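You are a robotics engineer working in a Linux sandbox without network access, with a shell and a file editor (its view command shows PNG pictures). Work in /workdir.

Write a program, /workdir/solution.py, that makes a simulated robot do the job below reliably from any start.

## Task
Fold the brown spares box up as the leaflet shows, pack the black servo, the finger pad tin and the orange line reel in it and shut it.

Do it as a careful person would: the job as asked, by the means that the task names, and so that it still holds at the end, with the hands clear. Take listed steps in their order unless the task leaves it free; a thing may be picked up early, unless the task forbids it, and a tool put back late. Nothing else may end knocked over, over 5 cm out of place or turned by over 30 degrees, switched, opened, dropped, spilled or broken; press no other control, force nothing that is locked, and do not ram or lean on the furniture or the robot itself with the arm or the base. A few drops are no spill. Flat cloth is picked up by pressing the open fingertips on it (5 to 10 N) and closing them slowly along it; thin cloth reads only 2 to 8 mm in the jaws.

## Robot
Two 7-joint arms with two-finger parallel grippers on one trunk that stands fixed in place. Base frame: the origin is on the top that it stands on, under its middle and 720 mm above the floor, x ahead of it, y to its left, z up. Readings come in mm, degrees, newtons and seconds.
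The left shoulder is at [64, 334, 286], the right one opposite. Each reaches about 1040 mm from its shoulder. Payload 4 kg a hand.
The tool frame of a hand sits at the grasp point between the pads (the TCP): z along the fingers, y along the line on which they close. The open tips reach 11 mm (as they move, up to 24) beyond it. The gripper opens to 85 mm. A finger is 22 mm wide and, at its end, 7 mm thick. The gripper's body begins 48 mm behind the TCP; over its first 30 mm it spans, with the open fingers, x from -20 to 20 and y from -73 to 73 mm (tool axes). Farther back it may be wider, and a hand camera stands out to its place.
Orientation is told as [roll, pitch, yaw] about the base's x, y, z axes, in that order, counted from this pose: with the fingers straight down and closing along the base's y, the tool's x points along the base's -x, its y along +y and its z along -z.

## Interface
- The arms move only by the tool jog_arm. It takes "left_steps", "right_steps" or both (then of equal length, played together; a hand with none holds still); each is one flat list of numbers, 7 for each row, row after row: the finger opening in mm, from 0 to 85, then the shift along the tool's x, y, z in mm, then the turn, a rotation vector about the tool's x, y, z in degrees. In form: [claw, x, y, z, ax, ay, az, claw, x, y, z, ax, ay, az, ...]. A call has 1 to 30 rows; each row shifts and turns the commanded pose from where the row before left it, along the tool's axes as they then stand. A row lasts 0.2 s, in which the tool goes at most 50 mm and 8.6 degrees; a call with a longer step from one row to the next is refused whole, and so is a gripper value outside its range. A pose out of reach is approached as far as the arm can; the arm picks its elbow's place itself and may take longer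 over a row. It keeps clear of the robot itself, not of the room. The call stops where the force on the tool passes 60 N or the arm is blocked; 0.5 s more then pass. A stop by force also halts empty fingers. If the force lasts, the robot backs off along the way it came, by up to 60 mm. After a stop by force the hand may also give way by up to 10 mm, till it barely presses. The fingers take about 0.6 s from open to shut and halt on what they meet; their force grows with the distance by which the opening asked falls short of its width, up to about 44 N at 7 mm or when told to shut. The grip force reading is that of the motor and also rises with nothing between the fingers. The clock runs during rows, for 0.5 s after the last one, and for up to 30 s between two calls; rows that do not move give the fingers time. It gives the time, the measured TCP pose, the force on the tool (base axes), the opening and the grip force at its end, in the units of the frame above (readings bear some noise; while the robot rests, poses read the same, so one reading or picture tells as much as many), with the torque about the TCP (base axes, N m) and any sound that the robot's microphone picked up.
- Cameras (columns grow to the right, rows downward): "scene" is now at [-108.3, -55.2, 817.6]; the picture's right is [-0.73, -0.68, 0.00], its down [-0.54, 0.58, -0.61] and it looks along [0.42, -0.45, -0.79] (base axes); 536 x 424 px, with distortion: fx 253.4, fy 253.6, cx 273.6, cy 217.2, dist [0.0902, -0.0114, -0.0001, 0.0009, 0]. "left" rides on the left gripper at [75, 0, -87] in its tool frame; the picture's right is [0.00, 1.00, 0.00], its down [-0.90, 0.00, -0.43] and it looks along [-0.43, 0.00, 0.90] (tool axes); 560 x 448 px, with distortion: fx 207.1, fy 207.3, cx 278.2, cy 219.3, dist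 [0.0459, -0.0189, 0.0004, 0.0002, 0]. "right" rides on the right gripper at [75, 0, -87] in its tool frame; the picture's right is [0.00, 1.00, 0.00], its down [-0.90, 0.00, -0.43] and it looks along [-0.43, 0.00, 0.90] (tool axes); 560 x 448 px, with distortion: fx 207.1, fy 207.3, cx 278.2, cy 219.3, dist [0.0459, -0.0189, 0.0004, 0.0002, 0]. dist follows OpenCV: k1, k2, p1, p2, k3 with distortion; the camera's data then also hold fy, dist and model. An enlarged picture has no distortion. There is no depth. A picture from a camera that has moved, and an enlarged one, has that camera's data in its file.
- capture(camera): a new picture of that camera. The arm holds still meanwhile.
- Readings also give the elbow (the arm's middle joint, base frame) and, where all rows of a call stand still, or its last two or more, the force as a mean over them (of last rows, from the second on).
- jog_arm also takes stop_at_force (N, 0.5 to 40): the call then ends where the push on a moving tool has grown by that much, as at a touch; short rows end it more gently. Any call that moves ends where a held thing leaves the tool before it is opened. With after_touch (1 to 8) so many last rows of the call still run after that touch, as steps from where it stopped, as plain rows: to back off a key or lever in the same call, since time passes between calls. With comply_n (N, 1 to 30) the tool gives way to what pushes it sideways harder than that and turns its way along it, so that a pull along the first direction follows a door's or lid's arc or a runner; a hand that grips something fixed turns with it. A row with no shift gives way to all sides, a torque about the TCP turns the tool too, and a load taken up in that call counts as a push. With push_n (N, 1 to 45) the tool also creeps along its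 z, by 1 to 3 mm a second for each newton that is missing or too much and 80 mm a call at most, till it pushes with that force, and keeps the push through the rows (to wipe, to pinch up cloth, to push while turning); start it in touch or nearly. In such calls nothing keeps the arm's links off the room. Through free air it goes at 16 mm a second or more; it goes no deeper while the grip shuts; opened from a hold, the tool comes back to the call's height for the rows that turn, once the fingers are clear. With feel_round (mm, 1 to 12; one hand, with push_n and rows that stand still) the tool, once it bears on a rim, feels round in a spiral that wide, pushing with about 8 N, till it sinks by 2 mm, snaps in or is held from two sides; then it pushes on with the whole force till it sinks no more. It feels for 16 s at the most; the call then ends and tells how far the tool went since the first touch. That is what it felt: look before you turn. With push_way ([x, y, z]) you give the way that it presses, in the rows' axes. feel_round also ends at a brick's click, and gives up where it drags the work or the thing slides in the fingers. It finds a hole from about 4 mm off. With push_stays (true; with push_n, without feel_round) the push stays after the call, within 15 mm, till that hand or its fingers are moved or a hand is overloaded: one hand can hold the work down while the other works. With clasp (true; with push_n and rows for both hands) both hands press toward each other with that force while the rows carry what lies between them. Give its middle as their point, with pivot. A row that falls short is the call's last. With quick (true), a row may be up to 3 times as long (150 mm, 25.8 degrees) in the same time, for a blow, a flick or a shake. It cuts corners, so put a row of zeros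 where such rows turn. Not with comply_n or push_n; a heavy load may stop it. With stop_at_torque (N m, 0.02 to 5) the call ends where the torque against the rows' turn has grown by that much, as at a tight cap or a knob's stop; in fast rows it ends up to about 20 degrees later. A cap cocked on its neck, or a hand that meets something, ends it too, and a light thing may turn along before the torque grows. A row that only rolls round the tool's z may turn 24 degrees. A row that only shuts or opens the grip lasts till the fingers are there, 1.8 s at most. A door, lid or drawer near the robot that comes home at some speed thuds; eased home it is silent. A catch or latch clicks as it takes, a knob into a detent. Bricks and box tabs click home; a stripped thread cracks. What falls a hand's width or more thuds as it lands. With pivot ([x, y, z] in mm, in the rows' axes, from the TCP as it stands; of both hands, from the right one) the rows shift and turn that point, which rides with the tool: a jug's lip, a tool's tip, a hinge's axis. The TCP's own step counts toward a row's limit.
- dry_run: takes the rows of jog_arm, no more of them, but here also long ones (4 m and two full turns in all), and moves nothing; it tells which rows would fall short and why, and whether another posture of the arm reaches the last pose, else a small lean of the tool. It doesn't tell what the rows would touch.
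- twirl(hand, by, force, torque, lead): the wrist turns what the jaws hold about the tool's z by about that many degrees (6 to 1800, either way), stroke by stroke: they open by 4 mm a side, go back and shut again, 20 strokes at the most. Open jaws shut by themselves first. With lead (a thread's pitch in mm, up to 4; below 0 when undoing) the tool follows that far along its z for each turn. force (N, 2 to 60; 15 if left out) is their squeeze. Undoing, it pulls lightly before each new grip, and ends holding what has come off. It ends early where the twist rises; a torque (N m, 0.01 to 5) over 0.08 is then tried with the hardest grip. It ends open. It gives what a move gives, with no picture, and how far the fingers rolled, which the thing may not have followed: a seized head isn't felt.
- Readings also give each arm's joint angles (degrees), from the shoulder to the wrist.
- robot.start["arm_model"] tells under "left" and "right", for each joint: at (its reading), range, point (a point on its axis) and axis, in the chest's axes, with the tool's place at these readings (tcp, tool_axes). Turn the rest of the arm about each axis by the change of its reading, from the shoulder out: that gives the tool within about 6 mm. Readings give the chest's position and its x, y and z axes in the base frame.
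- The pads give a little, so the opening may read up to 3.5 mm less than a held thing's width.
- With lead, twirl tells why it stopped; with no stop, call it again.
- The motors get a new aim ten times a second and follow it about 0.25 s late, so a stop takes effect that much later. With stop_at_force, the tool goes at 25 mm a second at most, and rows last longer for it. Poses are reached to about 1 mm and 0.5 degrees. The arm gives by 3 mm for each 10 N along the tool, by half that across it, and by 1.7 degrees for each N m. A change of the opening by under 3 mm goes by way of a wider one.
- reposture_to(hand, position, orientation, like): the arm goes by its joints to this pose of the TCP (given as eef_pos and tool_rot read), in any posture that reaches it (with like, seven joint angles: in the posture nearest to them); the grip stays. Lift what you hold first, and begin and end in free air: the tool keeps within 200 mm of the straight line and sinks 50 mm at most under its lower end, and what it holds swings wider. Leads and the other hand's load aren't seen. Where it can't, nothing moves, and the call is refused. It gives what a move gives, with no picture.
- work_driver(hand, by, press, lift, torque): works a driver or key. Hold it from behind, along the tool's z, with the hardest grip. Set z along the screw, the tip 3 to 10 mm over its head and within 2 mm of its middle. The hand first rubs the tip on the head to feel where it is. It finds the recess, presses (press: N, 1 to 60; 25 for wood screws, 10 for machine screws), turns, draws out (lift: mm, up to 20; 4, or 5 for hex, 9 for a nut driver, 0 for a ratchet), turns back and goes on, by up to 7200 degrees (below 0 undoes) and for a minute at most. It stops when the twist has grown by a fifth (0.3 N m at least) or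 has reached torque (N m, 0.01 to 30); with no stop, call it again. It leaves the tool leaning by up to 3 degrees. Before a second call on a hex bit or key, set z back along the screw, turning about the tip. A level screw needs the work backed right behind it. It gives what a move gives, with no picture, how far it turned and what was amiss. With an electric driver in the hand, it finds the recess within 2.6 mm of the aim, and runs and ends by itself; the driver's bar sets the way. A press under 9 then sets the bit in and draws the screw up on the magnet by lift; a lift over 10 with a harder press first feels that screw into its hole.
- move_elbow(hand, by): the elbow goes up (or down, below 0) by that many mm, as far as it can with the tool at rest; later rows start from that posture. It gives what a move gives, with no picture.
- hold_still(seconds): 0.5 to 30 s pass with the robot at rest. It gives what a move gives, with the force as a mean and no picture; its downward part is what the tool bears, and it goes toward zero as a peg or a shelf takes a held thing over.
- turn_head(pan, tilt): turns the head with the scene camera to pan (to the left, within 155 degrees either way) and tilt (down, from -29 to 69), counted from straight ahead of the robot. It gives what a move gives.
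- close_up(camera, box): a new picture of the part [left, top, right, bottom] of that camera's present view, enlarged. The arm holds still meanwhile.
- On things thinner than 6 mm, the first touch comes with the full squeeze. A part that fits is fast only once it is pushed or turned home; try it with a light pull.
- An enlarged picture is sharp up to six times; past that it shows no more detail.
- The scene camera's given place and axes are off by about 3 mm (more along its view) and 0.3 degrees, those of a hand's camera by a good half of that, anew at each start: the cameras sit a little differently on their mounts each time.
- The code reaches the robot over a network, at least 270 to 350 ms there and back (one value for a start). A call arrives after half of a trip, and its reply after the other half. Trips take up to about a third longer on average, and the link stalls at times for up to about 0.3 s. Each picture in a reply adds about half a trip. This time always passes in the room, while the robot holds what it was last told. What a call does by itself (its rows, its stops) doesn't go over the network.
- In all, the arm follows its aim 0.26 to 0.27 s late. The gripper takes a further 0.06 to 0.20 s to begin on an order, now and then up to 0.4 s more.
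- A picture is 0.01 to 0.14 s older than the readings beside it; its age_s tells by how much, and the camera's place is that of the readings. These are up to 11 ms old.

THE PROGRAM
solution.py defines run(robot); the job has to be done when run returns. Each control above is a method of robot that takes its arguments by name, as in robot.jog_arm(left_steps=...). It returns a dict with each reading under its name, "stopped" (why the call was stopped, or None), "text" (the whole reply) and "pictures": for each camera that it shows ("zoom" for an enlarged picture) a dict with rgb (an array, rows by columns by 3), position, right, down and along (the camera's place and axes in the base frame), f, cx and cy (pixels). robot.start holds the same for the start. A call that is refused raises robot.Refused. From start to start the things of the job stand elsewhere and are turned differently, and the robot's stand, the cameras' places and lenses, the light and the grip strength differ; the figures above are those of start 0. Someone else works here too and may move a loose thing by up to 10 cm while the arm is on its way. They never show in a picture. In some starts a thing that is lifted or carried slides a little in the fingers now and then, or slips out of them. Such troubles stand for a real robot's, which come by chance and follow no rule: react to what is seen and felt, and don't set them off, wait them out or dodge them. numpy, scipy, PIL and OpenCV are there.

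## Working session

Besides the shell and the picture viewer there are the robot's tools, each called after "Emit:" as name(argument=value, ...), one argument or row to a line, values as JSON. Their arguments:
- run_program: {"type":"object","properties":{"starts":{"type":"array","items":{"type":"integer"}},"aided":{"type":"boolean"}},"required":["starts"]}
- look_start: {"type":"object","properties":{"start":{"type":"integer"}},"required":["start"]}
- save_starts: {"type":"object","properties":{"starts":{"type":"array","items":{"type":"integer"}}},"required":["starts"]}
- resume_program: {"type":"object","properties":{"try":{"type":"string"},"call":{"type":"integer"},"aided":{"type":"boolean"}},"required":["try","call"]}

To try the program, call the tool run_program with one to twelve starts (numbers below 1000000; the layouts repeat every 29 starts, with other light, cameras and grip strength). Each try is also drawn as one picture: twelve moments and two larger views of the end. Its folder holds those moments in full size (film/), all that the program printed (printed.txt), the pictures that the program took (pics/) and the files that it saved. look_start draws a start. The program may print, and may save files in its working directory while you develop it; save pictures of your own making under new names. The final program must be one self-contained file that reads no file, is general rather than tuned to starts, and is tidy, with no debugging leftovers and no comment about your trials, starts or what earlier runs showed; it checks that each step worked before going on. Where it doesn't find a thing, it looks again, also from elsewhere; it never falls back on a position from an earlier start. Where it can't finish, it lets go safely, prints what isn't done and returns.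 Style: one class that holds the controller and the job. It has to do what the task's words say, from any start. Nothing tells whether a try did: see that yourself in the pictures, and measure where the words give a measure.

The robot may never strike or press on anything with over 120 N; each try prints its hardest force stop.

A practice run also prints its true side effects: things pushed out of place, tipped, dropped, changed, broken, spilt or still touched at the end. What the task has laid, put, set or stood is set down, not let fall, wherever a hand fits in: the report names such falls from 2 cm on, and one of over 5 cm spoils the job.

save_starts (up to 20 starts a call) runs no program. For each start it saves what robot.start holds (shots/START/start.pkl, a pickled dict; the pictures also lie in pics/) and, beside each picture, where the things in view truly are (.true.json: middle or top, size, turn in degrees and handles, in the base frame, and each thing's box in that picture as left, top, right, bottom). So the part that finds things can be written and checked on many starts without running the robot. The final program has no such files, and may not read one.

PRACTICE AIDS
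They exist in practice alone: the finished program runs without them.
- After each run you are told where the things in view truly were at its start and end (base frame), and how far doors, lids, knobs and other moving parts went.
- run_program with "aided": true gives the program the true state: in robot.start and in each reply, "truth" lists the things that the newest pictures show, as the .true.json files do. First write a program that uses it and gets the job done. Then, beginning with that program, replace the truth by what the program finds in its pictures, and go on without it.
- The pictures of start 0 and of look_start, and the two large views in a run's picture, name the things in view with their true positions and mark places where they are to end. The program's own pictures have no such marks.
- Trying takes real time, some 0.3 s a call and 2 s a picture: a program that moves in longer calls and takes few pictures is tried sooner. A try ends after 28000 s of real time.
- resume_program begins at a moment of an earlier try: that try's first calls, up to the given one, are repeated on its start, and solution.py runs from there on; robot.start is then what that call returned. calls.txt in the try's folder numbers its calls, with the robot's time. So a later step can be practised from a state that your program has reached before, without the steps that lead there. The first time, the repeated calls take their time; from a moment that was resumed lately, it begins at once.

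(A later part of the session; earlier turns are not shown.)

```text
truly, at the start (base frame, mm): brown spares box middle [292.0, -342.0, 2.0], turned 22.0 degrees; black servo middle [387.0, -595.0, 10.0], turned 102.0 degrees; brown spares box inside top [292.0, -340.0, 3.0], turned 22.0 degrees; finger pad tin middle [467.0, -653.0, 10.0], turned 157.0 degrees; orange line reel middle [569.0, -484.0, 10.0], turned -138.0 degrees; leaflet middle [488.0, -65.0, 133.0], turned -46.0 degrees; brown spares box right lid wing middle [298.0, -79.0, 2.0], turned to 0.0 degrees (shut 90.0, open 0.0); brown spares box right back ear middle [353.0, -186.0, 2.0], turned to 0.0 degrees (shut 90.0, open 0.0); brown spares box lid middle [202.0, -123.0, 2.0], turned to 0.0 degrees (shut 90.0, open 0.0); brown spares box lid flap middle [159.0, -19.0, 2.0], turned to 0.0 degrees (shut 90.0, open 0.0); brown spares box back wall middle [246.0, -230.0, 2.0], turned to -0.0 degrees (shut 90.0, open 0.0); brown spares box right side middle [400.0, -297.0, 2.0], turned to 0.0 degrees (shut 90.0, open 0.0); brown spares box left front ear middle [232.0, -499.0, 2.0], turned to -0.0 degrees (shut 90.0, open 0.0); brown spares box left lid wing middle [102.0, -160.0, 2.0], turned to 0.0 degrees (shut 90.0, open 0.0); brown spares box inner wall middle [360.0, -505.0, 2.0], turned to 0.0 degrees (shut 90.0, open 0.0); brown spares box wall top middle [349.0, -480.0, 2.0], turned to -0.0 degrees (shut 90.0, open 0.0)
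truly, at the end (base frame, mm): brown spares box middle [443.0, -372.0, 2.0], turned 59.0 degrees; brown spares box left side middle [395.0, -451.0, 26.0], turned to 89.5 degrees (shut 90.0, open 0.0); brown spares box left lid wing middle [396.0, -442.0, 29.0], turned to 97.8 degrees (shut 90.0, open 0.0); leaflet middle [488.0, -65.0, 133.0], turned -46.0 degrees; brown spares box lid middle [437.0, -369.0, 48.0], turned to 94.0 degrees (shut 90.0, open 0.0); brown spares box wall top middle [523.0, -421.0, 51.0], turned to 89.4 degrees (shut 90.0, open 0.0); brown spares box lid flap middle [516.0, -417.0, 26.0], turned to 85.8 degrees (shut 90.0, open 0.0); brown spares box inner wall middle [520.0, -419.0, 26.0], turned to 89.8 degrees (shut 90.0, open 0.0); brown spares box front wall middle [526.0, -423.0, 26.0], turned to 89.4 degrees (shut 90.0, open 0.0); brown spares box back wall middle [360.0, -322.0, 26.0], turned to 87.6 degrees (shut 90.0, open 0.0)
truly, parts that move: brown spares box right lid wing turns from 90 (shut) to 0 (open) degrees: 0 at the start, 0 to 172 on the way, 98.6 at the end; brown spares box right back ear turns from 90 (shut) to 0 (open) degrees: 0 at the start, -77.2 to 148.1 on the way, 89.5 at the end; brown spares box lid turns from 90 (shut) to 0 (open) degrees: 0 at the start, -8.7 to 94 on the way, 94 at the end; brown spares box lid flap turns from 90 (shut) to 0 (open) degrees: 0 at the start, 0 to 113.1 on the way, 85.8 at the end; brown spares box back wall turns from 90 (shut) to 0 (open) degrees: -0 at the start, -0.5 to 90.5 on the way, 87.6 at the end; brown spares box right side turns from 90 (shut) to 0 (open) degrees: 0 at the start, 0 to 160.8 on the way, 89.5 at the end; brown spares box left front ear turns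 from 90 (shut) to 0 (open) degrees: -0 at the start, -51.4 to 150.6 on the way, 89.6 at the end; brown spares box left lid wing turns from 90 (shut) to 0 (open) degrees: 0 at the start, 0 to 172 on the way, 97.8 at the end
end 719.4 ['lid'] setbacks 0.4

start 19: the program ran to its end; ended at 724 s after 316 calls; force stops 0; side effects: none; picture: runs/067_start19/film.png
truly, at the start (base frame, mm): brown spares box middle [306.0, -405.0, 2.0], turned 77.0 degrees; black servo middle [506.0, -663.0, 10.0], turned -108.0 degrees; brown spares box inside top [304.0, -405.0, 3.0], turned 77.0 degrees; finger pad tin middle [600.0, -481.0, 10.0], turned -133.0 degrees; orange line reel middle [431.0, -624.0, 10.0], turned 166.0 degrees; leaflet middle [534.0, -159.0, 133.0], turned -54.0 degrees; brown spares box right front ear middle [451.0, -319.0, 2.0], turned to -0.0 degrees (shut 90.0, open 0.0); brown spares box inner wall middle [478.0, -444.0, 2.0], turned to 0.0 degrees (shut 90.0, open 0.0); brown spares box wall top middle [452.0, -438.0, 2.0], turned to -0.0 degrees (shut 90.0, open 0.0); brown spares box front wall middle [424.0, -432.0, 2.0], turned to -0.0 degrees (shut 90.0, open 0.0); brown spares box right side middle [331.0, -292.0, 2.0], turned to 0.0 degrees (shut 90.0, open 0.0); brown spares box left front ear middle [400.0, -545.0, 2.0], turned to -0.0 degrees (shut 90.0, open 0.0); brown spares box right back ear middle [213.0, -266.0, 2.0], turned to 0.0 degrees (shut 90.0, open 0.0); brown spares box left side middle [281.0, -519.0, 2.0], turned to 0.0 degrees (shut 90.0, open 0.0); brown spares box back wall middle [188.0, -379.0, 2.0], turned to -0.0 degrees (shut 90.0, open 0.0); brown spares box right lid wing middle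 [94.0, -249.0, 2.0], turned to 0.0 degrees (shut 90.0, open 0.0)
truly, at the end (base frame, mm): brown spares box middle [374.0, -348.0, 2.0], turned 49.0 degrees; brown spares box wall top middle [445.0, -409.0, 51.0], turned to 88.4 degrees (shut 90.0, open 0.0); brown spares box left side middle [314.0, -418.0, 26.0], turned to 89.5 degrees (shut 90.0, open 0.0); brown spares box front wall middle [447.0, -411.0, 26.0], turned to 89.4 degrees (shut 90.0, open 0.0); brown spares box inner wall middle [442.0, -406.0, 27.0], turned to 90.8 degrees (shut 90.0, open 0.0); brown spares box lid middle [368.0, -343.0, 48.0], turned to 94.1 degrees (shut 90.0, open 0.0); brown spares box back wall middle [299.0, -285.0, 26.0], turned to 87.6 degrees (shut 90.0, open 0.0); leaflet middle [534.0, -159.0, 133.0], turned -54.0 degrees; brown spares box right side middle [433.0, -278.0, 26.0], turned to 89.5 degrees (shut 90.0, open 0.0)
truly, parts that move: brown spares box right front ear turns from 90 (shut) to 0 (open) degrees: -0 at the start, -77.5 to 153.3 on the way, 89.6 at the end; brown spares box inner wall turns from 90 (shut) to 0 (open) degrees: 0 at the start, 0 to 108.7 on the way, 90.8 at the end; brown spares box wall top turns from 90 (shut) to 0 (open) degrees: -0 at the start, -0 to 97 on the way, 88.4 at the end; brown spares box front wall turns from 90 (shut) to 0 (open) degrees: -0 at the start, -0.1 to 90.9 on the way, 89.4 at the end; brown spares box right side turns from 90 (shut) to 0 (open) degrees: 0 at the start, -0.1 to 160.9 on the way, 89.5 at the end; brown spares box left front ear turns from 90 (shut) to 0 (open) degrees: -0 at the start, -77.1 to 150.9 on the way, 89.6 at the end; brown spares box right back ear turns from 90 (shut)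 to 0 (open) degrees: 0 at the start, -77.5 to 151.7 on the way, 89.5 at the end; brown spares box left side turns from 90 (shut) to 0 (open) degrees: 0 at the start, 0 to 160.8 on the way, 89.5 at the end
end 723.6 ['lid'] setbacks 0
```

```bash
cd /workdir; ls; ls -d */ | head -50; cat dev/final.sh; cat dev/lg.sh; wc src/*.py
```

```text
__pycache__
dev
old
pics
runs
shots
solution.py
src
start0
__pycache__/
dev/
old/
pics/
runs/
shots/
src/
start0/
#!/bin/bash
# tidy build -> solution.py
cd /workdir; (cat src/*.py | grep -v '^ *self\.note(' ; printf '\n\ndef run(robot):\n    BoxJob(robot).run()\n') > solution.py; python -m py_compile solution.py; grep -c . solution.py
#!/bin/bash
# lg.sh RUN [from] [to]: compact log
sed -e 's/ [lr] tip\[[^]]*\]//2; s/ \([lr]\) tip\[\([^]]*\)\]/ \1[\2]/g; s/  */ /g; s/\[ /[/g; s/ \]/]/g' /workdir/runs/$1/log.txt | grep -v '^ *elbow' | grep -v 'changed by as much as was asked' | awk -v a=${2:-0} -v b=${3:-9999} '{if ($1+0>0) n=$1+0; if (n>=a && n<=b) print}' | cut -c1-170
   167   1499   8826 src/a_head.py
    22    151   1250 src/b_init.py
   281   2407  17514 src/c_plan.py
   336   2598  19916 src/d_see.py
   256   1621  13703 src/e_move.py
   175   1072   9389 src/f_carry.py
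   159   1086   8772 src/g_drag.py
   118    710   5734 src/g_place.py
   289   1927  16266 src/h_fold.py
   105    486   4846 src/i_job.py
  1908  13557 106216 total
```

```bash
cd /workdir; ls runs | tail -20; for d in runs/067*; do echo "== $d"; ls $d | head -3 >/dev/null; done; cat src/a_head.py src/b_init.py src/i_job.py
```

```text
066_start17
066_start2
066_start22
066_start25
066_start3
066_start4
066_start6
066_start9
067_start11
067_start12
067_start14
067_start16
067_start18
067_start19
067_start3
067_start4
067_start5
067_start6
067_start7
067_start8
== runs/067_start11
== runs/067_start12
== runs/067_start14
== runs/067_start16
== runs/067_start18
== runs/067_start19
== runs/067_start3
== runs/067_start4
== runs/067_start5
== runs/067_start6
== runs/067_start7
== runs/067_start8
"""Folds the spares box, packs the servo, the tin and the reel in it and shuts it.

Lengths are in mm, angles in degrees, forces in N. The box frame has its origin in the
middle of the box floor, x to the right, y toward the lid and z up.
"""
import itertools
from collections import namedtuple

import cv2
import numpy as np
from scipy.spatial.transform import Rotation

X, Y, Z = np.eye(3)
DOWN = np.diag([-1.0, 1.0, -1.0])
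CIRCLE = np.array([(np.cos(a), np.sin(a)) for a in np.arange(16) * np.pi / 8])
HANDS = ("left", "right")
OTHER = {"left": "right", "right": "left"}

# Arm and hand. Balls are x, y, z, radius in the tool frame; the first four are the fingers.
UPPER_ARM, FOREARM, WRIST_TO_TCP = 421.0, 314.0, 309.5
TIP = np.array([11.0, 6.3, 24.2])
HAND_BALLS = np.array([
    (0, 3, 12, 13), (0, -3, 12, 13), (0, 3, -8, 15), (0, -3, -8, 15),
    (0, 20, -28, 20), (0, -20, -28, 20), (0, 42, -58, 24), (0, -42, -58, 24),
    (0, 0, -62, 26), (0, 0, -105, 43), (77, 0, -95, 24), (-40, 0, -95, 25), (0, 0, -155, 45),
    (50, 0, -152, 31), (0, 0, -205, 46), (0, 0, -258, 47), (0, 0, -310, 50)], float)
BALL_SPREAD = np.array([.5, -.5, .5, -.5, .45, -.45, .12, -.12] + [0] * 9)

# The leaflet stands as an A: half its length, half its foot, how far its ridge is set back, and its height.
LEAFLET = (210.0, 96.5, 45.0, 265.0)

# How far things stand out from the upper part of the back wall, and how high a hand waits over the card.
PEGS, HOVER = 120.0, 60.0

# The things to pack: name -> (opening of the jaws round it, radius that it takes up, height).
SERVO, REEL, TIN = "black servo", "orange line reel", "finger pad tin"
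ITEMS = {SERVO: (72.0, 32.0, 20.0), TIN: (70.0, 24.5, 19.0), REEL: (70.0, 25.0, 19.0)}
SERVO_BLOCKS = ((20, -18.5, 18.5), (27, 8, 10.5))
SERVO_LABEL = np.array([(x, y, 20) for x in (-15.5, 15.5) for y in (-16.5, 6)])

# The colour of each thing's top and of its underside, with the least share of it on a spot.
ITEM_COLOURS = {SERVO: (("purple", .12), ("black", .35)), REEL: (("orange", .12),), TIN: (("white", .3), ("grey", .5))}

# How far a hand may be held back from its aim before its arm counts as blocked.
MOST_GIVE = 32.0

# The blank: panel -> (parent, a point of its crease, direction away from the parent, outline).
CARD, WALL = 3.0, 9.5
PANELS = {
    "floor": (None, (0, 0), (0, 1), [(-91.5, -96.5), (91.5, -96.5), (91.5, 96.5), (-91.5, 96.5)]),
    "front wall": ("floor", (0, -96.5), (0, -1), [(-93, -96.5), (-93, -145.7), (93, -145.7), (93, -96.5)]),
    "wall top": ("front wall", (0, -145.7), (0, -1), [(-91, -145.7), (-88.5, -152.3), (88.5, -152.3), (91, -145.7)]),
    "inner wall": ("wall top", (0, -152.3), (0, -1), [(-88.5, -152.3), (-86, -199.2), (86, -199.2), (88.5, -152.3)]),
    "back wall": ("floor", (0, 96.5), (0, 1), [(-91.5, 96.5), (91.5, 96.5), (91.5, 145.9), (-91.5, 145.9)]),
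    "lid": ("back wall", (0, 145.9), (0, 1), [(-88, 145.9), (88, 145.9), (88, 329), (-88, 329)]),
    "lid flap": ("lid", (0, 329), (0, 1), [(-83, 329), (83, 329), (72, 371), (-72, 371)]),
}
for _name, _s in (("right", 1), ("left", -1)):
    for _panel, _parent, _point, _out, _outline in (
            ("side", "floor", (91.5, 0), (1, 0), [(91.5, -93.3), (140.7, -93.3), (140.7, 93.3), (91.5, 93.3)]),
            ("front ear", _name + " side", (116.5, -93.3), (0, -1),
             [(94.5, -93.3), (94.5, -153), (128, -153), (138.5, -133), (138.5, -93.3)]),
            ("back ear", _name + " side", (116.5, 93.3), (0, 1),
             [(94.5, 93.3), (138.5, 93.3), (138.5, 130), (128, 149.5), (94.5, 149.5)]),
            ("lid wing", "lid", (87.5, 250), (1, 0),
             [(87.5, 152), (103, 156), (117, 167), (126, 182), (129, 197), (129, 307), (87.5, 323)])):
        PANELS[f"{_name} {_panel}"] = (_parent, (_s * _point[0], _point[1]), (_s * _out[0], _out[1]),
                                       [(_s * x, y) for x, y in _outline][::_s])

# Each panel as points along its edges, on both faces.
PANEL_POINTS = {
    name: np.array([(*point, z) for a, b in zip(outline, outline[1:] + outline[:1]) for z in (0, CARD)
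                    for point in np.linspace(a, b, int(np.hypot(*np.subtract(a, b)) / 50) + 1, endpoint=False)])
    for name, (_, _, _, outline) in PANELS.items()}

# The folds in the leaflet's order; within a stage the order is free.
STAGES = (("right side", "left side"), ("right front ear", "left front ear", "right back ear", "left back ear"),
          ("front wall",), ("right lid wing", "left lid wing", "lid flap"), ("back wall",), ("lid",))
TRAY = ("right side", "left side", "right front ear", "left front ear", "front wall", "wall top", "inner wall")
BACK_EARS = STAGES[1][2:]

# The angles at which a step leaves the panels that it moves.
FOLDED = {"front wall": dict.fromkeys(TRAY + BACK_EARS, 90), "lid flap": {"lid flap": 58}, "back wall": {"back wall": 24, "lid": 5},
          "lid": dict.fromkeys(("back wall", "lid", "lid flap"), 90)}
for _name in ("right", "left"):
    _ears = _name + " front ear", _name + " back ear"
    FOLDED[_name + " side"] = {_name + " side": 85, **dict.fromkeys(_ears, -37)}
    FOLDED.update({_ear: {_ear: 86} for _ear in _ears}, **{_name + " lid wing": {_name + " lid wing": 100}})

# How far a flap is bent over and for how many rows it is held there, and the least angle at which a panel counts as folded
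# (the lid's together with the back wall's).
OVERBEND = {"side": (161, 0), "wing": (176, 7), "flap": (110, 0)}
LEAST_ANGLE = {"side": 68, "ear": 45, "front wall": 75, "wing": 72, "flap": 35, "back wall": 11, "lid": 166}

# Where the things go in the box frame: clear of the wings, of the flap and of the finger that holds the floor.
PACKED = {SERVO: (0, 50, CARD), TIN: (-34, -6, CARD), REEL: (34, -6, CARD)}

# The fingertips' ways over the front strip: y, z, and the forces that they bear outward and upward.
# The first lifts the front wall along, so that the strip breaks at the crease nearer to it and its tabs will reach the floor.
ROLL_START = ((-206, 24, 0, 0), (-206, 0, 0, 4), (-199, 0, 10, 3), (-198, 7, 10, 0), (-193.5, 21, 7, 1), (-185.5, 37, 6, 1),
              (-175.5, 51, 6, 2), (-162, 60, 5, 2), (-154, 62, 4, 1))
ROLL_OVER = ((-208, 48, 0, 0), (-206, 3, 0, 0), (-195, 3, 6, 0), (-188, 13, 8, 0), (-172, 23, 6, 0), (-145, 33, 6, 0), (-136, 46, 5, 0),
             (-124, 56, 4, 0), (-108, 64, 3, 1), (-92, 69, 3, 1), (-74, 70, 2, 2), (-58, 66, 2, 3))
ROLL_AGAIN = ((-175, 50, 0, 0), (-160, 25, 0, 0), (-130, 30, 2, 0), (-115, 38, 3, 0), (-106, 46, 3, 0), (-104, 53, 3, 0), (-97, 59, 3, 2),
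              (-88, 62, 3, 3), (-74, 63, 2, 3), (-58, 63, 2, 3))

# The way over the wall and down astride it: y of the hand's middle, z of the fingertips, the opening, and the force that they bear upward.
OVER_WALL = ((-67, 62, 0, 4), (-75, 61, 16, 4, 9), (-83, 61, 32, 4, 9), (-91, 61, 48, 4, 9), (-99, 61, 64, 4, 9), (-99, 43, 64, 6))
ASTRIDE = ((-91, 41, 46, 6), (-86.5, 36, 33, 7), (-86.5, 5, 33, 4))

# Other angles at which some steps may leave their panels: the front strip and the lid spring back, or the wrong crease bends.
OUTCOMES = {
    "front wall": (TRAY[4:], ((8, 40, 8), (50, 49, 20), (48, 52, 52), (46, 38, 64), (50, 14, 76), (19, 18, 80))),
    "back wall": (("back wall", "lid"), ((80, 4), (50, 4), (26, 25), (0, 25))),
    "lid": (("back wall", "lid", "lid flap"), ((86, 72, 45), (68, 60, 45), (50, 52, 45), (50, 55, 8), (26, 36, 45), (80, 4, 45))),
}

# The fingertips' way behind the lid: y, z, and how far above them the lid's end lies on the fingers.
BEHIND_LID = np.array([
    (350, 180, 0), (348, 38, 0), (321, 38, 24), (296, 94, 24), (258, 140, 24), (209, 175, 24),
    (154, 192, 24), (93, 190, 0), (50, 175, 0), (24, 146, 0), (22, 110, 0), (44, 78, 0), (68, 63, 0)], float)

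# Where a hand is told to be, how wide, and the longest shift in a row on the way there.
Aim = namedtuple("Aim", "p R width step", defaults=(0.0, 45.0))


def vec(*parts):
    return np.array(parts, float)


def unit(v):
    return v / np.maximum(np.linalg.norm(v, axis=-1, keepdims=True), 1e-9)


def turn(axis, angle):
    """Rotation matrices about an axis; axis and angle may be stacks."""
    return Rotation.from_rotvec(unit(np.asarray(axis, float)) * np.radians(angle)[..., None]).as_matrix()


def dot(a, b):
    return (a * b).sum(-1)


def apply(R, v):
    return (R @ v[..., None])[..., 0]


def wrap(angle):
    return (angle + 180) % 360 - 180


def heading_of(axes):
    return np.degrees(np.arctan2(axes[1, 0], axes[0, 0]))


def finger_reach(width):
    """How far the fingertips reach beyond the TCP at that opening."""
    return np.sqrt(57.5 ** 2 - (width / 2 - 5.5) ** 2) - 33


class Setback(Exception):
    """A step did not work out this time."""


class Lost(Setback):
    """A thing is not where it was thought to be; the plan for the folds still stands."""


class BoxJob:
    """Controls both arms and does the job."""

    def __init__(self, robot):
        self.robot = robot
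        self.reply = start = robot.start
        self.chest, self.arm_model = np.array(start["chest position"]), start["arm_model"]
        self.shoulder = {hand: self.chest + vec(*self.arm_model[hand]["point"][0][:2], 0) for hand in HANDS}
        self.head = head = np.array(start["pictures"]["scene"]["position"])
        self.posts = [(s * (1, 1, 0), s, 52) for s in self.shoulder.values()]
        self.posts += [(vec(0, 0, 0), vec(0, 0, 90), 50), (vec(-10, 0, 110), vec(35, 0, 110), 40),
                       (vec(0, 0, 110), head * .7, 25), (head * .7, head, 45)]
        self.radii = np.r_[HAND_BALLS[:, 3], [47] * 3, [52] * 4]
        self.table = self.leaflet = self.place = self.plan = None
        self.shaped = None, None
        self.angles, self.items, self.steps, self.scores, self.done = {}, {}, {}, {}, []
        self.carrying = self.pinching = None
        self.packed, self.fallen, self.barred = set(), {}, []
        self.guesses, self.clicks = [{}], 0
        self.rolled = self.bumped = False
        self.aim = {hand: Aim(*self.pose(hand), min(start[hand + "_gripper_width"], 85.0)) for hand in HANDS}

    # ------------------------------------------------------------------ the job

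    def limber_up(self):
        """Lifts the hands over the leaflet's height, unwinds the wrists and takes the elbows away from the back wall."""
        ways = {}
        for hand, sign in zip(HANDS, (-1, 1)):
            (p, R, *_), shoulder, elbow = self.aim[hand], self.shoulder[hand], vec(*self.reply[hand + "_elbow"])
            p, roll = vec(*p[:2], max(p[2], LEAFLET[3] + 80)), sign * self.reply[hand + "_joint angles"][6]
            away = -np.sign(np.cross(elbow - shoulder, (*self.table[1, :2], 0))[2])
            swing = turn(Z, away * np.clip((PEGS + 70 - self.table_gaps(elbow)[1]) / 5, 0, 10))
            ways[hand] = [Aim(p, R), Aim(shoulder + swing @ (p - shoulder), swing @ turn(Z, np.clip(roll, -90, 90) - roll) @ R)]
        self.move(ways)
        for _ in range(2):
            self.raise_elbows()

    def survey(self):
        """Finds the table, the leaflet, the blank and the things."""
        if self.table is None:
            views = [self.view(picture) for picture in self.robot.start["pictures"].values()]
            self.find_table(views)
            self.limber_up()
            views += self.look("scene")
        else:
            views = self.look(*HANDS)
            for side in (-300, 300):
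                self.face(vec(350, side, 0))
                views += self.look("scene")
        self.find_table(views)
        self.find_leaflet(views)
        views = [self.crop(view) for view in views]
        _, q, _, agreed = self.fit_box(views, self.search_box(views), {}, 4, 1)
        if agreed < .8:
            raise Setback("the blank was not seen")
        self.place = self.from_slide(q)
        self.seek_items(views)

    def work(self):
        """Does all that is left to do."""
        if self.place is None:
            self.survey()
        else:
            if self.bumped:
                self.face(self.leaflet[0])
                self.find_leaflet([self.view(self.call("capture", camera="scene")["pictures"]["scene"])])
                self.bumped, self.plan, self.scores = False, None, {}
            self.face(self.place[0])
            self.find_box(("scene", *HANDS))
            if len(self.items) < len(ITEMS):
                views = self.look(*HANDS)
                self.review(views)
                self.seek_items(views + self.look("scene"))
        self.plan = self.plan or self.plan_work(self.as_slide(self.place), self.done, len(self.scores) + 20000)
        if self.plan is None:
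            raise Setback("no place was found where both hands reach the card")
        packing = next((k for k, (_, names) in enumerate(self.plan) if "back wall" in names), 0)
        for k, (path, names) in enumerate(self.plan):
            names = [name for name in names if name not in self.done]
            if names:
                self.slide_to(path[-1], names, [later for later, _ in self.plan[k + 1:packing + 1]])
            for name in names:
                if name == "back wall":
                    self.pack()
                self.fold(name)

    def let_go(self):
        """Puts back what is carried, opens a pinch and lifts the hands that are low, the higher one first."""
        if self.carrying:
            self.attempt(lambda: self.carry_to(self.carrying[2]))
        if self.carrying:
            self.attempt(lambda: self.set_down(self.carrying[2].p[2]))
        if self.pinching:
            self.pinch(self.pinching, 30)
        low = sorted((hand for hand in HANDS if self.pose(hand)[0][2] < 95), key=lambda hand: -self.pose(hand)[0][2])
        if low:
            self.lift_off(*low)

    def withdraw(self):
        """Takes both hands away from the box."""
        for hand in HANDS:
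            self.bring({hand: self.aside(hand, self.aim[OTHER[hand]], Aim(self.place[0] + 60 * Z, DOWN))})

    def attempt(self, action):
        """Carries out an action; gives what went wrong, or None."""
        try:
            action()
        except (Setback, self.robot.Refused) as error:
            self.note(f"setback: {error}")
            self.plan = self.plan if isinstance(error, Lost) else None
            return str(error)

    def run(self):
        for _ in range(24):
            trouble = self.attempt(self.work)
            self.attempt(self.let_go)
            if not trouble:
                break
        if self.place is not None:
            self.attempt(self.withdraw)
        if trouble:
            left = [name for names in STAGES for name in names if name not in self.done]
            loose = [name for name in ITEMS if name not in self.packed]
            print(f"Not finished, as {trouble}. Not folded: {', '.join(left) or 'nothing'}. Not packed: {', '.join(loose) or 'nothing'}.")
        else:
            print("The box is folded, packed and shut.")
```

```bash
cd /workdir; for s in 16 12 3 14 18; do echo "== $s"; dev/lg.sh 067_start$s | grep -E "setback|^ in |STOP|KEY" | cut -c1-170; done; cat src/h_fold.py
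```

```text
== 16
102 STOP jog_arm stopped in row 4 (right hand): the force on the tool passed its limit at 60 N (the readings are from after the
 in must_move < sweep_ear < fold
102 256 . setback: a move ended early (stopped in row 4 (right hand): the force on the tool passed its limit at 60 N (the readings are from after the stop); the commanded
116 STOP jog_arm stopped in row 5 (right hand): the force on the tool passed its limit at 60 N (the readings are from after the
 in must_move < sweep_ear < fold
116 289 . setback: a move ended early (stopped in row 5 (right hand): the force on the tool passed its limit at 60 N (the readings are from after the stop); the commanded
== 12
 in check_grip < check_grip < carry < carry < park < clear_way < slide_to
30 70 . setback: the finger pad tin is not in the hand: | 
67 KEY left hand out of reach, approached as far as the arm can row 6 (row 6: the arm would meet the other arm; short by 27.0 mm and 7.0 degrees)
 in must_move < bring < bring < slide < slide < slide_to
67 131 . setback: a move ended early (out of reach): | 
68 KEY right hand out of reach, approached as far as the arm can row 1 (row 1: the arm would meet the other arm; short by 11.0 mm and 0.0 degrees)
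 in must_move < lift_off
68 132 . setback: a move ended early (out of reach): | 
== 3
 in check_grip < check_grip < carry < carry < park < clear_way < slide_to
10 46 . setback: the finger pad tin is not in the hand: | 
306 STOP jog_arm stopped in row 11 (left hand): the held thing left the tool; the commanded pose is now the measured one
 in check_grip < check_grip < carry_to < carry < carry < pack
306 714 . setback: the finger pad tin is not in the hand: | thud
== 14
97 STOP jog_arm stopped in row 2 (right hand): the held thing left the tool; the commanded pose is now the measured one
 in check_grip < check_grip < set_down < carry < carry < park < clear_way < slide_to
97 237 . setback: the black servo is not in the hand: | 
150 STOP jog_arm stopped in row 2 (right hand): the held thing left the tool; the commanded pose is now the measured one
== 18
250 STOP jog_arm stopped in row 8 (right hand): the held thing left the tool; the commanded pose is now the measured one
 in check_grip < check_grip < carry_to < carry < carry < pack
250 559 . setback: the orange line reel is not in the hand: | 

    # ------------------------------------------------------------------ folding

    def posed(self, p, R, step=45.0):
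        """The aim for a tool pose that is given in the box frame."""
        return Aim(self.place[0] + self.place[1] @ p, self.place[1] @ R, 0.0, step)

    def take_up(self, name):
        """Chooses how to do a step here, brings both hands over it and looks where the box now is.

        Gives the pushing hand, the holding hand, and the push and the hold in the box frame.
        """
        step = self.step_for(name, self.done)
        for _ in range(3):
            score, hand, i, j = self.rate_step(step, self.place, 0.0)
            if score < 0:
                raise Setback(f"the hands cannot both reach the {name}")
            push, hold = ({key: value[k] for key, value in ways.items() if np.ndim(value)}
                          for ways, k in ((step["push"], i), (step["hold"], j)))
            goals = {hand: (push["p"][0], push["R"][0]), OTHER[hand]: (hold["p"][0] + HOVER * Z, hold["R"][0])}
            self.bring({h: self.posed(*pose) for h, pose in goals.items()})
            self.find_box(HANDS)
            if all(np.linalg.norm(self.posed(*pose).p - self.aim[h].p) < 14 for h, pose in goals.items()):
                self.expect(name)
                return hand, OTHER[hand], push, hold
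        raise Setback("the box did not stay where it was seen")

    def expect(self, name):
        """Sets the guesses for the next look: the step has worked, has got part of the way, or has done nothing."""
        now, before, after = self.guesses[0], self.angles_after(self.done), self.angles_after(self.done + [name])
        changed = {panel: (before.get(panel, 0), angle) for panel, angle in after.items() if before.get(panel) != angle}
        worked, partly = ({**now, **{panel: a + share * (b - a) for panel, (a, b) in changed.items()}} for share in (1, .52))
        self.guesses = [worked, *(self.outcomes(name, worked) or [partly]), now]

    @staticmethod
    def outcomes(name, angles):
        panels, others = OUTCOMES.get(name, ((), ()))
        return [{**angles, **dict(zip(panels, other))} for other in others]

    def feel_edge(self, hand, held, edge, R, out, squeeze, room=9):
        """Sets the fingertips on the table and pushes them against the card.

        Gives how far its edge is from where it was thought, and how much farther than reckoned the hand has to aim for a force.
        """
        holder, found, slack = OTHER[hand], np.zeros(3), 0.0

        def at(r, force, step):
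            return self.loaded(hand, Aim(edge + found + (r - slack) * out, R), force, step)

        self.must_move({holder: self.press(holder, held, 38), hand: [Aim(edge + (room + 2) * out + 8 * Z, R, 0, 25), at(room, 6 * Z, 4)]})
        for _ in range(3):
            if self.force(hand)[2] > 3:
                break
            found[2] -= 2
            self.must_move({hand: [at(room, 6 * Z, 4)]})
        self.note("down", hand, holder)
        level = self.pose(hand)[0][2] - edge[2]
        brace = self.bear(holder, 38 * Z - .6 * squeeze * out)
        way = [at(0, 5 * Z + out, 4)]
        for _ in range(4):
            self.must_move({hand: way + [at(0, 4 * Z + squeeze * out, 3)], holder: [self.aim[holder]] * (3 * len(way)) + [brace]})
            self.note("push", hand, holder)
            p, force, way = self.pose(hand)[0], self.force(hand), []
            found += dot(p - edge - found, out) * out
            slack = np.clip(dot(p - self.aim[hand].p - self.give(hand) @ force, out), 0, 6)
            if dot(force, out) > .55 * squeeze:
                return vec(*found[:2], level), slack
        raise Setback("the card's edge was not felt")

    def pry(self, hand, held, crease, R, out, depth, angle, squeeze):
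        """Lifts a flap by friction on its edge; gives its crease as it was felt."""
        found, slack = self.feel_edge(hand, held, crease + depth * out, R, out, squeeze)
        crease, way = crease + found, []
        for a in np.radians(np.arange(0, angle + 1, 3)):
            radial, across = np.cos(a) * out + np.sin(a) * Z, np.sin(a) * out - np.cos(a) * Z
            way.append(self.loaded(hand, Aim(crease + (depth - slack) * radial, R), squeeze * radial + min(24 * a, 5) * across, 45))
        self.must_move({hand: way})
        self.note("pried", hand, OTHER[hand])
        return crease

    def fold_flap(self, name):
        """Pries a side, a wing or the flap up, gets behind its edge and pushes it right over, as it springs half back."""
        hand, holder, push, hold = self.take_up(name)
        most, dwell = next(value for key, value in OVERBEND.items() if name.endswith(key))
        held, depth = self.posed(hold["p"][0], hold["R"][0]), push["depth"]
        out = self.place[1] @ vec(*PANELS[name][2], 0)
        spot, R = self.posed(push["spot"], push["R"][0])[:2]
        crease = self.pry(hand, held, spot + self.tip_offset(R, out), R, out, depth, 36, 18)

        def at(r, z, force=0 * Z, speed=45):
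            return self.loaded(hand, Aim(crease + r * out + z * Z, R), force, speed)

        way = [at(depth + 6, .55 * depth, speed=8), at(depth + 6, 3, speed=12), at(depth - 2, 2, 12 * out, 4)]
        for a in np.radians(np.arange(20, 91, 7)):
            way.append(at(depth * np.cos(a), 2 + min(depth * (np.sin(a) - .26), depth - 17), max(12 - 5 * a, 6) * out))
        self.must_move({hand: way, holder: [self.bear(holder, 38 * Z - 5 * out)]})
        self.note("upright", hand, holder)
        way, radius = [], depth - 12
        for a in np.radians(np.linspace(100, most - 3, 6)):
            force = np.interp(a, np.radians((132, 150)), (6, 20)) if "side" in name else 6
            way.append(at(radius * np.cos(a) + 1.5 * np.sin(a), radius * np.sin(a) + 1.5 - 1.5 * np.cos(a),
                          force * (np.sin(a) * out - np.cos(a) * Z), 8))
        for _ in range(4):
            self.must_move({hand: way})
            corner = self.pose(hand)[0] - crease - 1.5 * Z
            reached = np.degrees(np.arctan2(corner[2], dot(corner, out))) % 360 + 2.3
            self.note(f"over {reached:.1f}", hand, holder)
            if reached > most - 2 or self.force(hand)[2] > 38:
                break
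            way = [self.shifted(hand, -min(1.1 * (most - reached), 6) * Z, 4)]
        if dwell:
            self.must_move({hand: [self.aim[hand]] * dwell})
        self.lift_off(hand, holder)

    def sweep_ear(self, name):
        """Sweeps an ear right round, comes back, and nudges its side upright again."""
        hand, holder, push, hold = self.take_up(name)
        way = [self.posed(*pose) for pose in zip(push["path"], push["turns"])]
        self.must_move({holder: self.press(holder, self.posed(hold["p"][0], hold["R"][0]), 30),
                        hand: [way[0]._replace(step=15)] + way[1:] + way[-1:] * 10})
        self.note("swept", hand, holder)
        wall, out = self.posed(push["p"][-1], push["R"][-1], 20), np.sign(PANELS[name][1][0]) * self.place[1][:, 0]
        self.must_move({hand: way[-2:5:-1] + way[4:0:-3] + [wall._replace(p=wall.p + 20 * out), self.loaded(hand, wall, 6 * out, 6)]})
        self.note("nudged", hand, holder)
        self.must_move({hand: [wall._replace(p=wall.p + 16 * out, step=10)]})
        self.lift_off(hand, holder)

    def roll_front(self, name):
        """Rolls the front strip over the ears, or raises it again if it has sprung back, and locks it."""
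        hand, holder, push, hold = self.take_up(name)
        held, out = self.posed(hold["p"][0], hold["R"][0]), -self.place[1][:, 1]
        spot, R = self.posed(push["spot"], push["R"][0])[:2]
        middle = spot + self.tip_offset(R, out)

        def along(marks, speed):
            return [self.loaded(hand, Aim(middle - y * out + z * Z, R), f * out + g * Z, speed) for y, z, f, g in marks]

        if self.angles.get(name, 0) + self.angles.get("wall top", 0) < 20:
            middle = self.pry(hand, held, middle + 149 * out, R, out, 50.2, 38, 14) - 149 * out
            self.must_move({hand: along(ROLL_START, 6), holder: [self.bear(holder, 38 * Z - 5 * out)]})
            self.note("lifted", hand, holder)
        else:
            self.must_move({holder: self.press(holder, held, 38)})
        way = along(ROLL_AGAIN if self.rolled else ROLL_OVER, 6)
        self.must_move({hand: [way[0]._replace(step=12)] + way[1:6]})
        self.note("upright", hand, holder)
        self.must_move({hand: way[6:]})
        self.note("rolled", hand, holder)
        self.pinch_front(hand, middle - self.tip_offset(R, out), self.place[1] @ push["R"][-1])
        self.lift_off(hand, holder)

    def pinch_front(self, hand, middle, R):
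        """Turns the hand across the wall, comes down astride it, pinches the inner wall home and presses the tabs into their slots.

        The tabs jam on the floor unless the pinch is rocked, so that the inner finger draws them up.
        """
        holder, (along, back, _) = OTHER[hand], self.place[1].T

        def astride(y, z, width, force, step=6, rock=0.0):
            tips = middle + self.tip_offset(R) + y * back + z * Z + TIP[2] * R[:, 2]
            rocked = turn(along, rock) @ R
            return self.loaded(hand, Aim(tips - finger_reach(width) * rocked[:, 2], rocked, width), force * Z, step)

        self.must_move({hand: [astride(*mark) for mark in OVER_WALL]})
        self.note("opened", hand, holder)
        for mark in ASTRIDE:
            self.slip_to(hand, astride(*mark))
        self.note("astride", hand)
        self.must_move({holder: [self.bear(holder, 3 * Z)._replace(step=8)]})
        self.pinching, self.rolled = hand, True
        self.slip_to(hand, astride(-92, 5, 24, 0, 45))
        self.slip_to(hand, self.aim[hand]._replace(width=0.0))
        self.note(f"pinched {self.reply[hand + '_gripper_width']}", hand)
        for _ in range(3):
            for rock in (6.0, -3.0):
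                self.slip_to(hand, astride(-93, 5, 0, 0, 45, rock))
                self.note(f"rocked {self.reply[hand + '_gripper_width']}", hand)
            if self.reply[hand + "_gripper_width"] < WALL + 1:
                break
        wall = dot(self.pose(hand)[0] + TIP[2] * self.pose(hand)[1][:, 2] - middle, back)
        self.slip_to(hand, astride(wall, 7, 44, 0))
        self.note("let go", hand)
        self.pinching = None
        self.slip_to(hand, astride(wall, 104, 44, 0, 15))
        self.must_move({hand: [astride(wall, 104, 0, 0)] * 3})
        self.move({hand: [astride(wall, 50, 0, 0, 5)]}, stop_at_force=5)
        if self.pose(hand)[0][2] < astride(wall, 58, 0, 0).p[2]:
            self.must_move({hand: [astride(wall, 52, 0, 32, 3)]})
        self.note("top", hand)

    def crease_back(self, name):
        """Raises the lid by a wing and holds it up for a while, so that it will bend at the foot of the back wall."""
        hand, holder, push, hold = self.take_up(name)
        way = [self.posed(*pose, 16) for pose in zip(push["path"], push["turns"])]
        self.must_move({holder: self.press(holder, self.posed(hold["p"][0], hold["R"][0]), 28),
                        hand: [way[0]._replace(p=way[0].p + 60 * Z, width=36)] * 2 + [way[0]._replace(width=36)]})
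        self.pinch(hand)
        self.must_move({hand: way[1:7] + way[6:7] * 10})
        self.note("raised", hand)
        self.must_move({hand: way[7:]})
        self.pinch(hand, 30)
        self.note("let go", hand)
        self.lift_off(hand, holder)

    def shut_lid(self, name):
        """One hand brings the lid over from behind and clamps it; the other bends the flap in behind the front wall."""
        hand, holder, push, hold = self.take_up(name)
        back = self.place[1][:, 1]
        behind, clamp = ([self.posed(*pose, 16) for pose in zip(push[part], push[part + " turns"])] for part in ("behind", "clamp"))
        stop, guide = (self.posed(hold["p"][k], hold["R"][k], 20) for k in (0, -1))

        def off(aim, shift, step=20):
            return aim._replace(p=aim.p + shift, step=step)

        def tuck(away, step=5):
            return self.loaded(holder, off(guide, -away * back), -2 * back, step)

        self.must_move({hand: [aim._replace(step=40) for aim in behind[:2]],
                        holder: [off(stop, 35 * Z - 20 * back), off(stop, -20 * back), off(stop, 0 * Z, 5)]})
        self.note("behind", hand, holder)
        for way in (behind[2:8], behind[8:]) if self.angles["lid"] < 25 else (behind[-1:],):
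            self.must_move({hand: way})
            self.note("raise", hand, holder)
        self.must_move({hand: [self.loaded(hand, clamp[0], force * Z) for force in (6, 28)]})
        self.note("clamp", hand, holder)
        self.guesses = [guess for guess in self.guesses if guess["lid"] > 25]
        self.must_move({holder: [self.loaded(holder, stop, -7 * back, 2)]})
        self.note("feel", holder)
        felt = np.clip(dot(self.pose(holder)[0] - stop.p, back), -5, 5)
        guide = off(guide, felt * back)
        self.must_move({holder: [off(stop, -35 * back), off(guide, -50 * back, 30), tuck(20, 10)]})
        self.note("tuck 20", holder)
        self.must_move({holder: [tuck(0, 4)]})
        self.note("tuck 0", holder)
        top, tucked = off(guide, 22 * back - 3 * Z), dot(self.force(holder), back) > -10
        if tucked:
            self.must_move({hand: [self.loaded(hand, aim, 28 * Z) for aim in clamp[1:] for _ in range(2)],
                            holder: [tuck(0)] * 3 + [tuck(9, 1.5), tuck(25)]})
            self.note("lower", hand, holder)
            p, R = self.pose(hand)
            tucked = p[2] + TIP[2] * R[2, 2] < 53.7
        self.must_move({holder: [off(guide, -45 * back), off(guide, -45 * back + 60 * Z)]})
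        if tucked:
            self.must_move({holder: [off(top, 60 * Z)]})
            self.move({holder: [off(top, 10 * Z, 5)]}, stop_at_force=3.5)
            self.note("felt", hand, holder)
            tucked = self.pose(holder)[0][2] < top.p[2] + 15
        if tucked:
            self.must_move({holder: [self.loaded(holder, top, 12 * Z)] * 10})
            self.note("press", hand, holder)
        self.lift_off(hand, holder)
        if not tucked:
            self.guesses.append(self.guesses.pop(0))
            raise Setback("the flap did not go in behind the front wall")

    def stays(self, name):
        """Whether a step's panel was last seen folded."""
        angle = self.angles.get(name, 0) + self.angles.get("back wall", 0) * (name == "lid")
        return angle >= next(least for key, least in LEAST_ANGLE.items() if name.endswith(key))

    def fold(self, name):
        """Does a step, and looks whether the card stays as it should; in doubt, and at the shut lid, also from higher up."""
        moves = {"front wall": self.roll_front, "back wall": self.crease_back, "lid": self.shut_lid}
        moves.get(name, self.sweep_ear if "ear" in name else self.fold_flap)(name)
        before, guesses = self.as_slide(self.place), list(self.guesses)
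        views = self.find_box(HANDS)
        if "ear" in name and self.angles[name] > 0:
            dragged = int(self.travel(before, self.as_slide(self.place)) > 22)
            self.guesses, self.angles[name] = [guesses[dragged]], guesses[dragged][name]
        if name == "lid" or not self.stays(name) and "ear" not in name:
            self.withdraw()
            self.face(self.place[0])
            self.guesses = guesses
            self.find_box(("scene", *HANDS), views)
        self.note("done " + name)
        if not self.stays(name):
            if name == "back wall":
                self.done = [step for step in self.done if step not in BACK_EARS]
                self.steps, self.scores = {}, {}
            raise Setback(f"the {name} did not stay folded")
        if name == "front wall" and self.clicks < 2:
            self.clicks += 1
            raise Setback("the tabs were not heard to click home")
        self.done.append(name)
        if name == "back wall":
            self.guesses = [guess for guess in self.guesses if guess.get(name, 0) > 0]
        elif "front wall" not in self.done or "ear" not in name:
            self.guesses = [self.angles_after(self.done)]
            self.angles = {**self.guesses[0], name: self.angles[name]}
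```

```bash
cd /workdir; dev/lg.sh 067_start16 92 135
```

```text
92 232 box [287.8 337.4 -36.1] moved 1.5 err [-1.4 1.8] 0.1 
99 245 box [289.3 332.9 -36.8] moved 5.2 err [1.3 -0.9] -0.8 
99 245 STEP LBE 17 left at [-149. 93.] 176 [-2, 29] hold [47. -35.] -135 [5, -1]
101 255 . swept: l[-53.9 37.9 11.2] e[0 0 0] F[0 0 0] e[-2 8 19] F[0 -4 32] | LS80 LBE150 
102 STOP jog_arm stopped in row 4 (right hand): the force on the tool passed its limit at 60 N (the readings are from after the
 in must_move < sweep_ear < fold
102 256 . setback: a move ended early (stopped in row 4 (right hand): the force on the tool passed its limit at 60 N (the readings are from after the stop); the commanded
109 262 box [284.8 334.9 -36.] moved 5.6 err [0. -1.6] 0.0 
109 PLAN [285, 335, -36]LBE,FW,LLW,LF [276, 262, -5]RLW,BW,lid cpu 43
113 278 box [288.3 332.9 -36.8] moved 4.8 err [2.7 -1.2] -0.8 
113 278 STEP LBE 16 left at [-149. 93.] 176 [-2, 29] hold [47. -35.] -135 [5, -1]
115 288 . swept: l[-55.6 37.7 12.2] e[-1 -1 1] F[1 -1 1] e[-1 6 19] F[1 -4 31] | LS75 LBE148 
116 STOP jog_arm stopped in row 5 (right hand): the force on the tool passed its limit at 60 N (the readings are from after the
 in must_move < sweep_ear < fold
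116 289 . setback: a move ended early (stopped in row 5 (right hand): the force on the tool passed its limit at 60 N (the readings are from after the stop); the commanded
123 296 box [276.3 341.4 -33.5] moved 17.9 err [-0.2 -2.4] -0.5 LBE86/78
123 PLAN [311, 344, -23]LBE,FW,RLW,LF [268, 329, -18]LLW,BW,lid cpu 53
123 296 SLIDE right 3 at [91.5 -45. 50.2] z [0. 0. -1.]
127 314 box [276.8 344.4 -33.5] moved 3.0 err [-1.4 0.4] -0.1 LBE86/78
133 323 box [309.3 345.9 -23.2] moved 2.2 err [-1.5 0.] 0.0 LBE86/78
```

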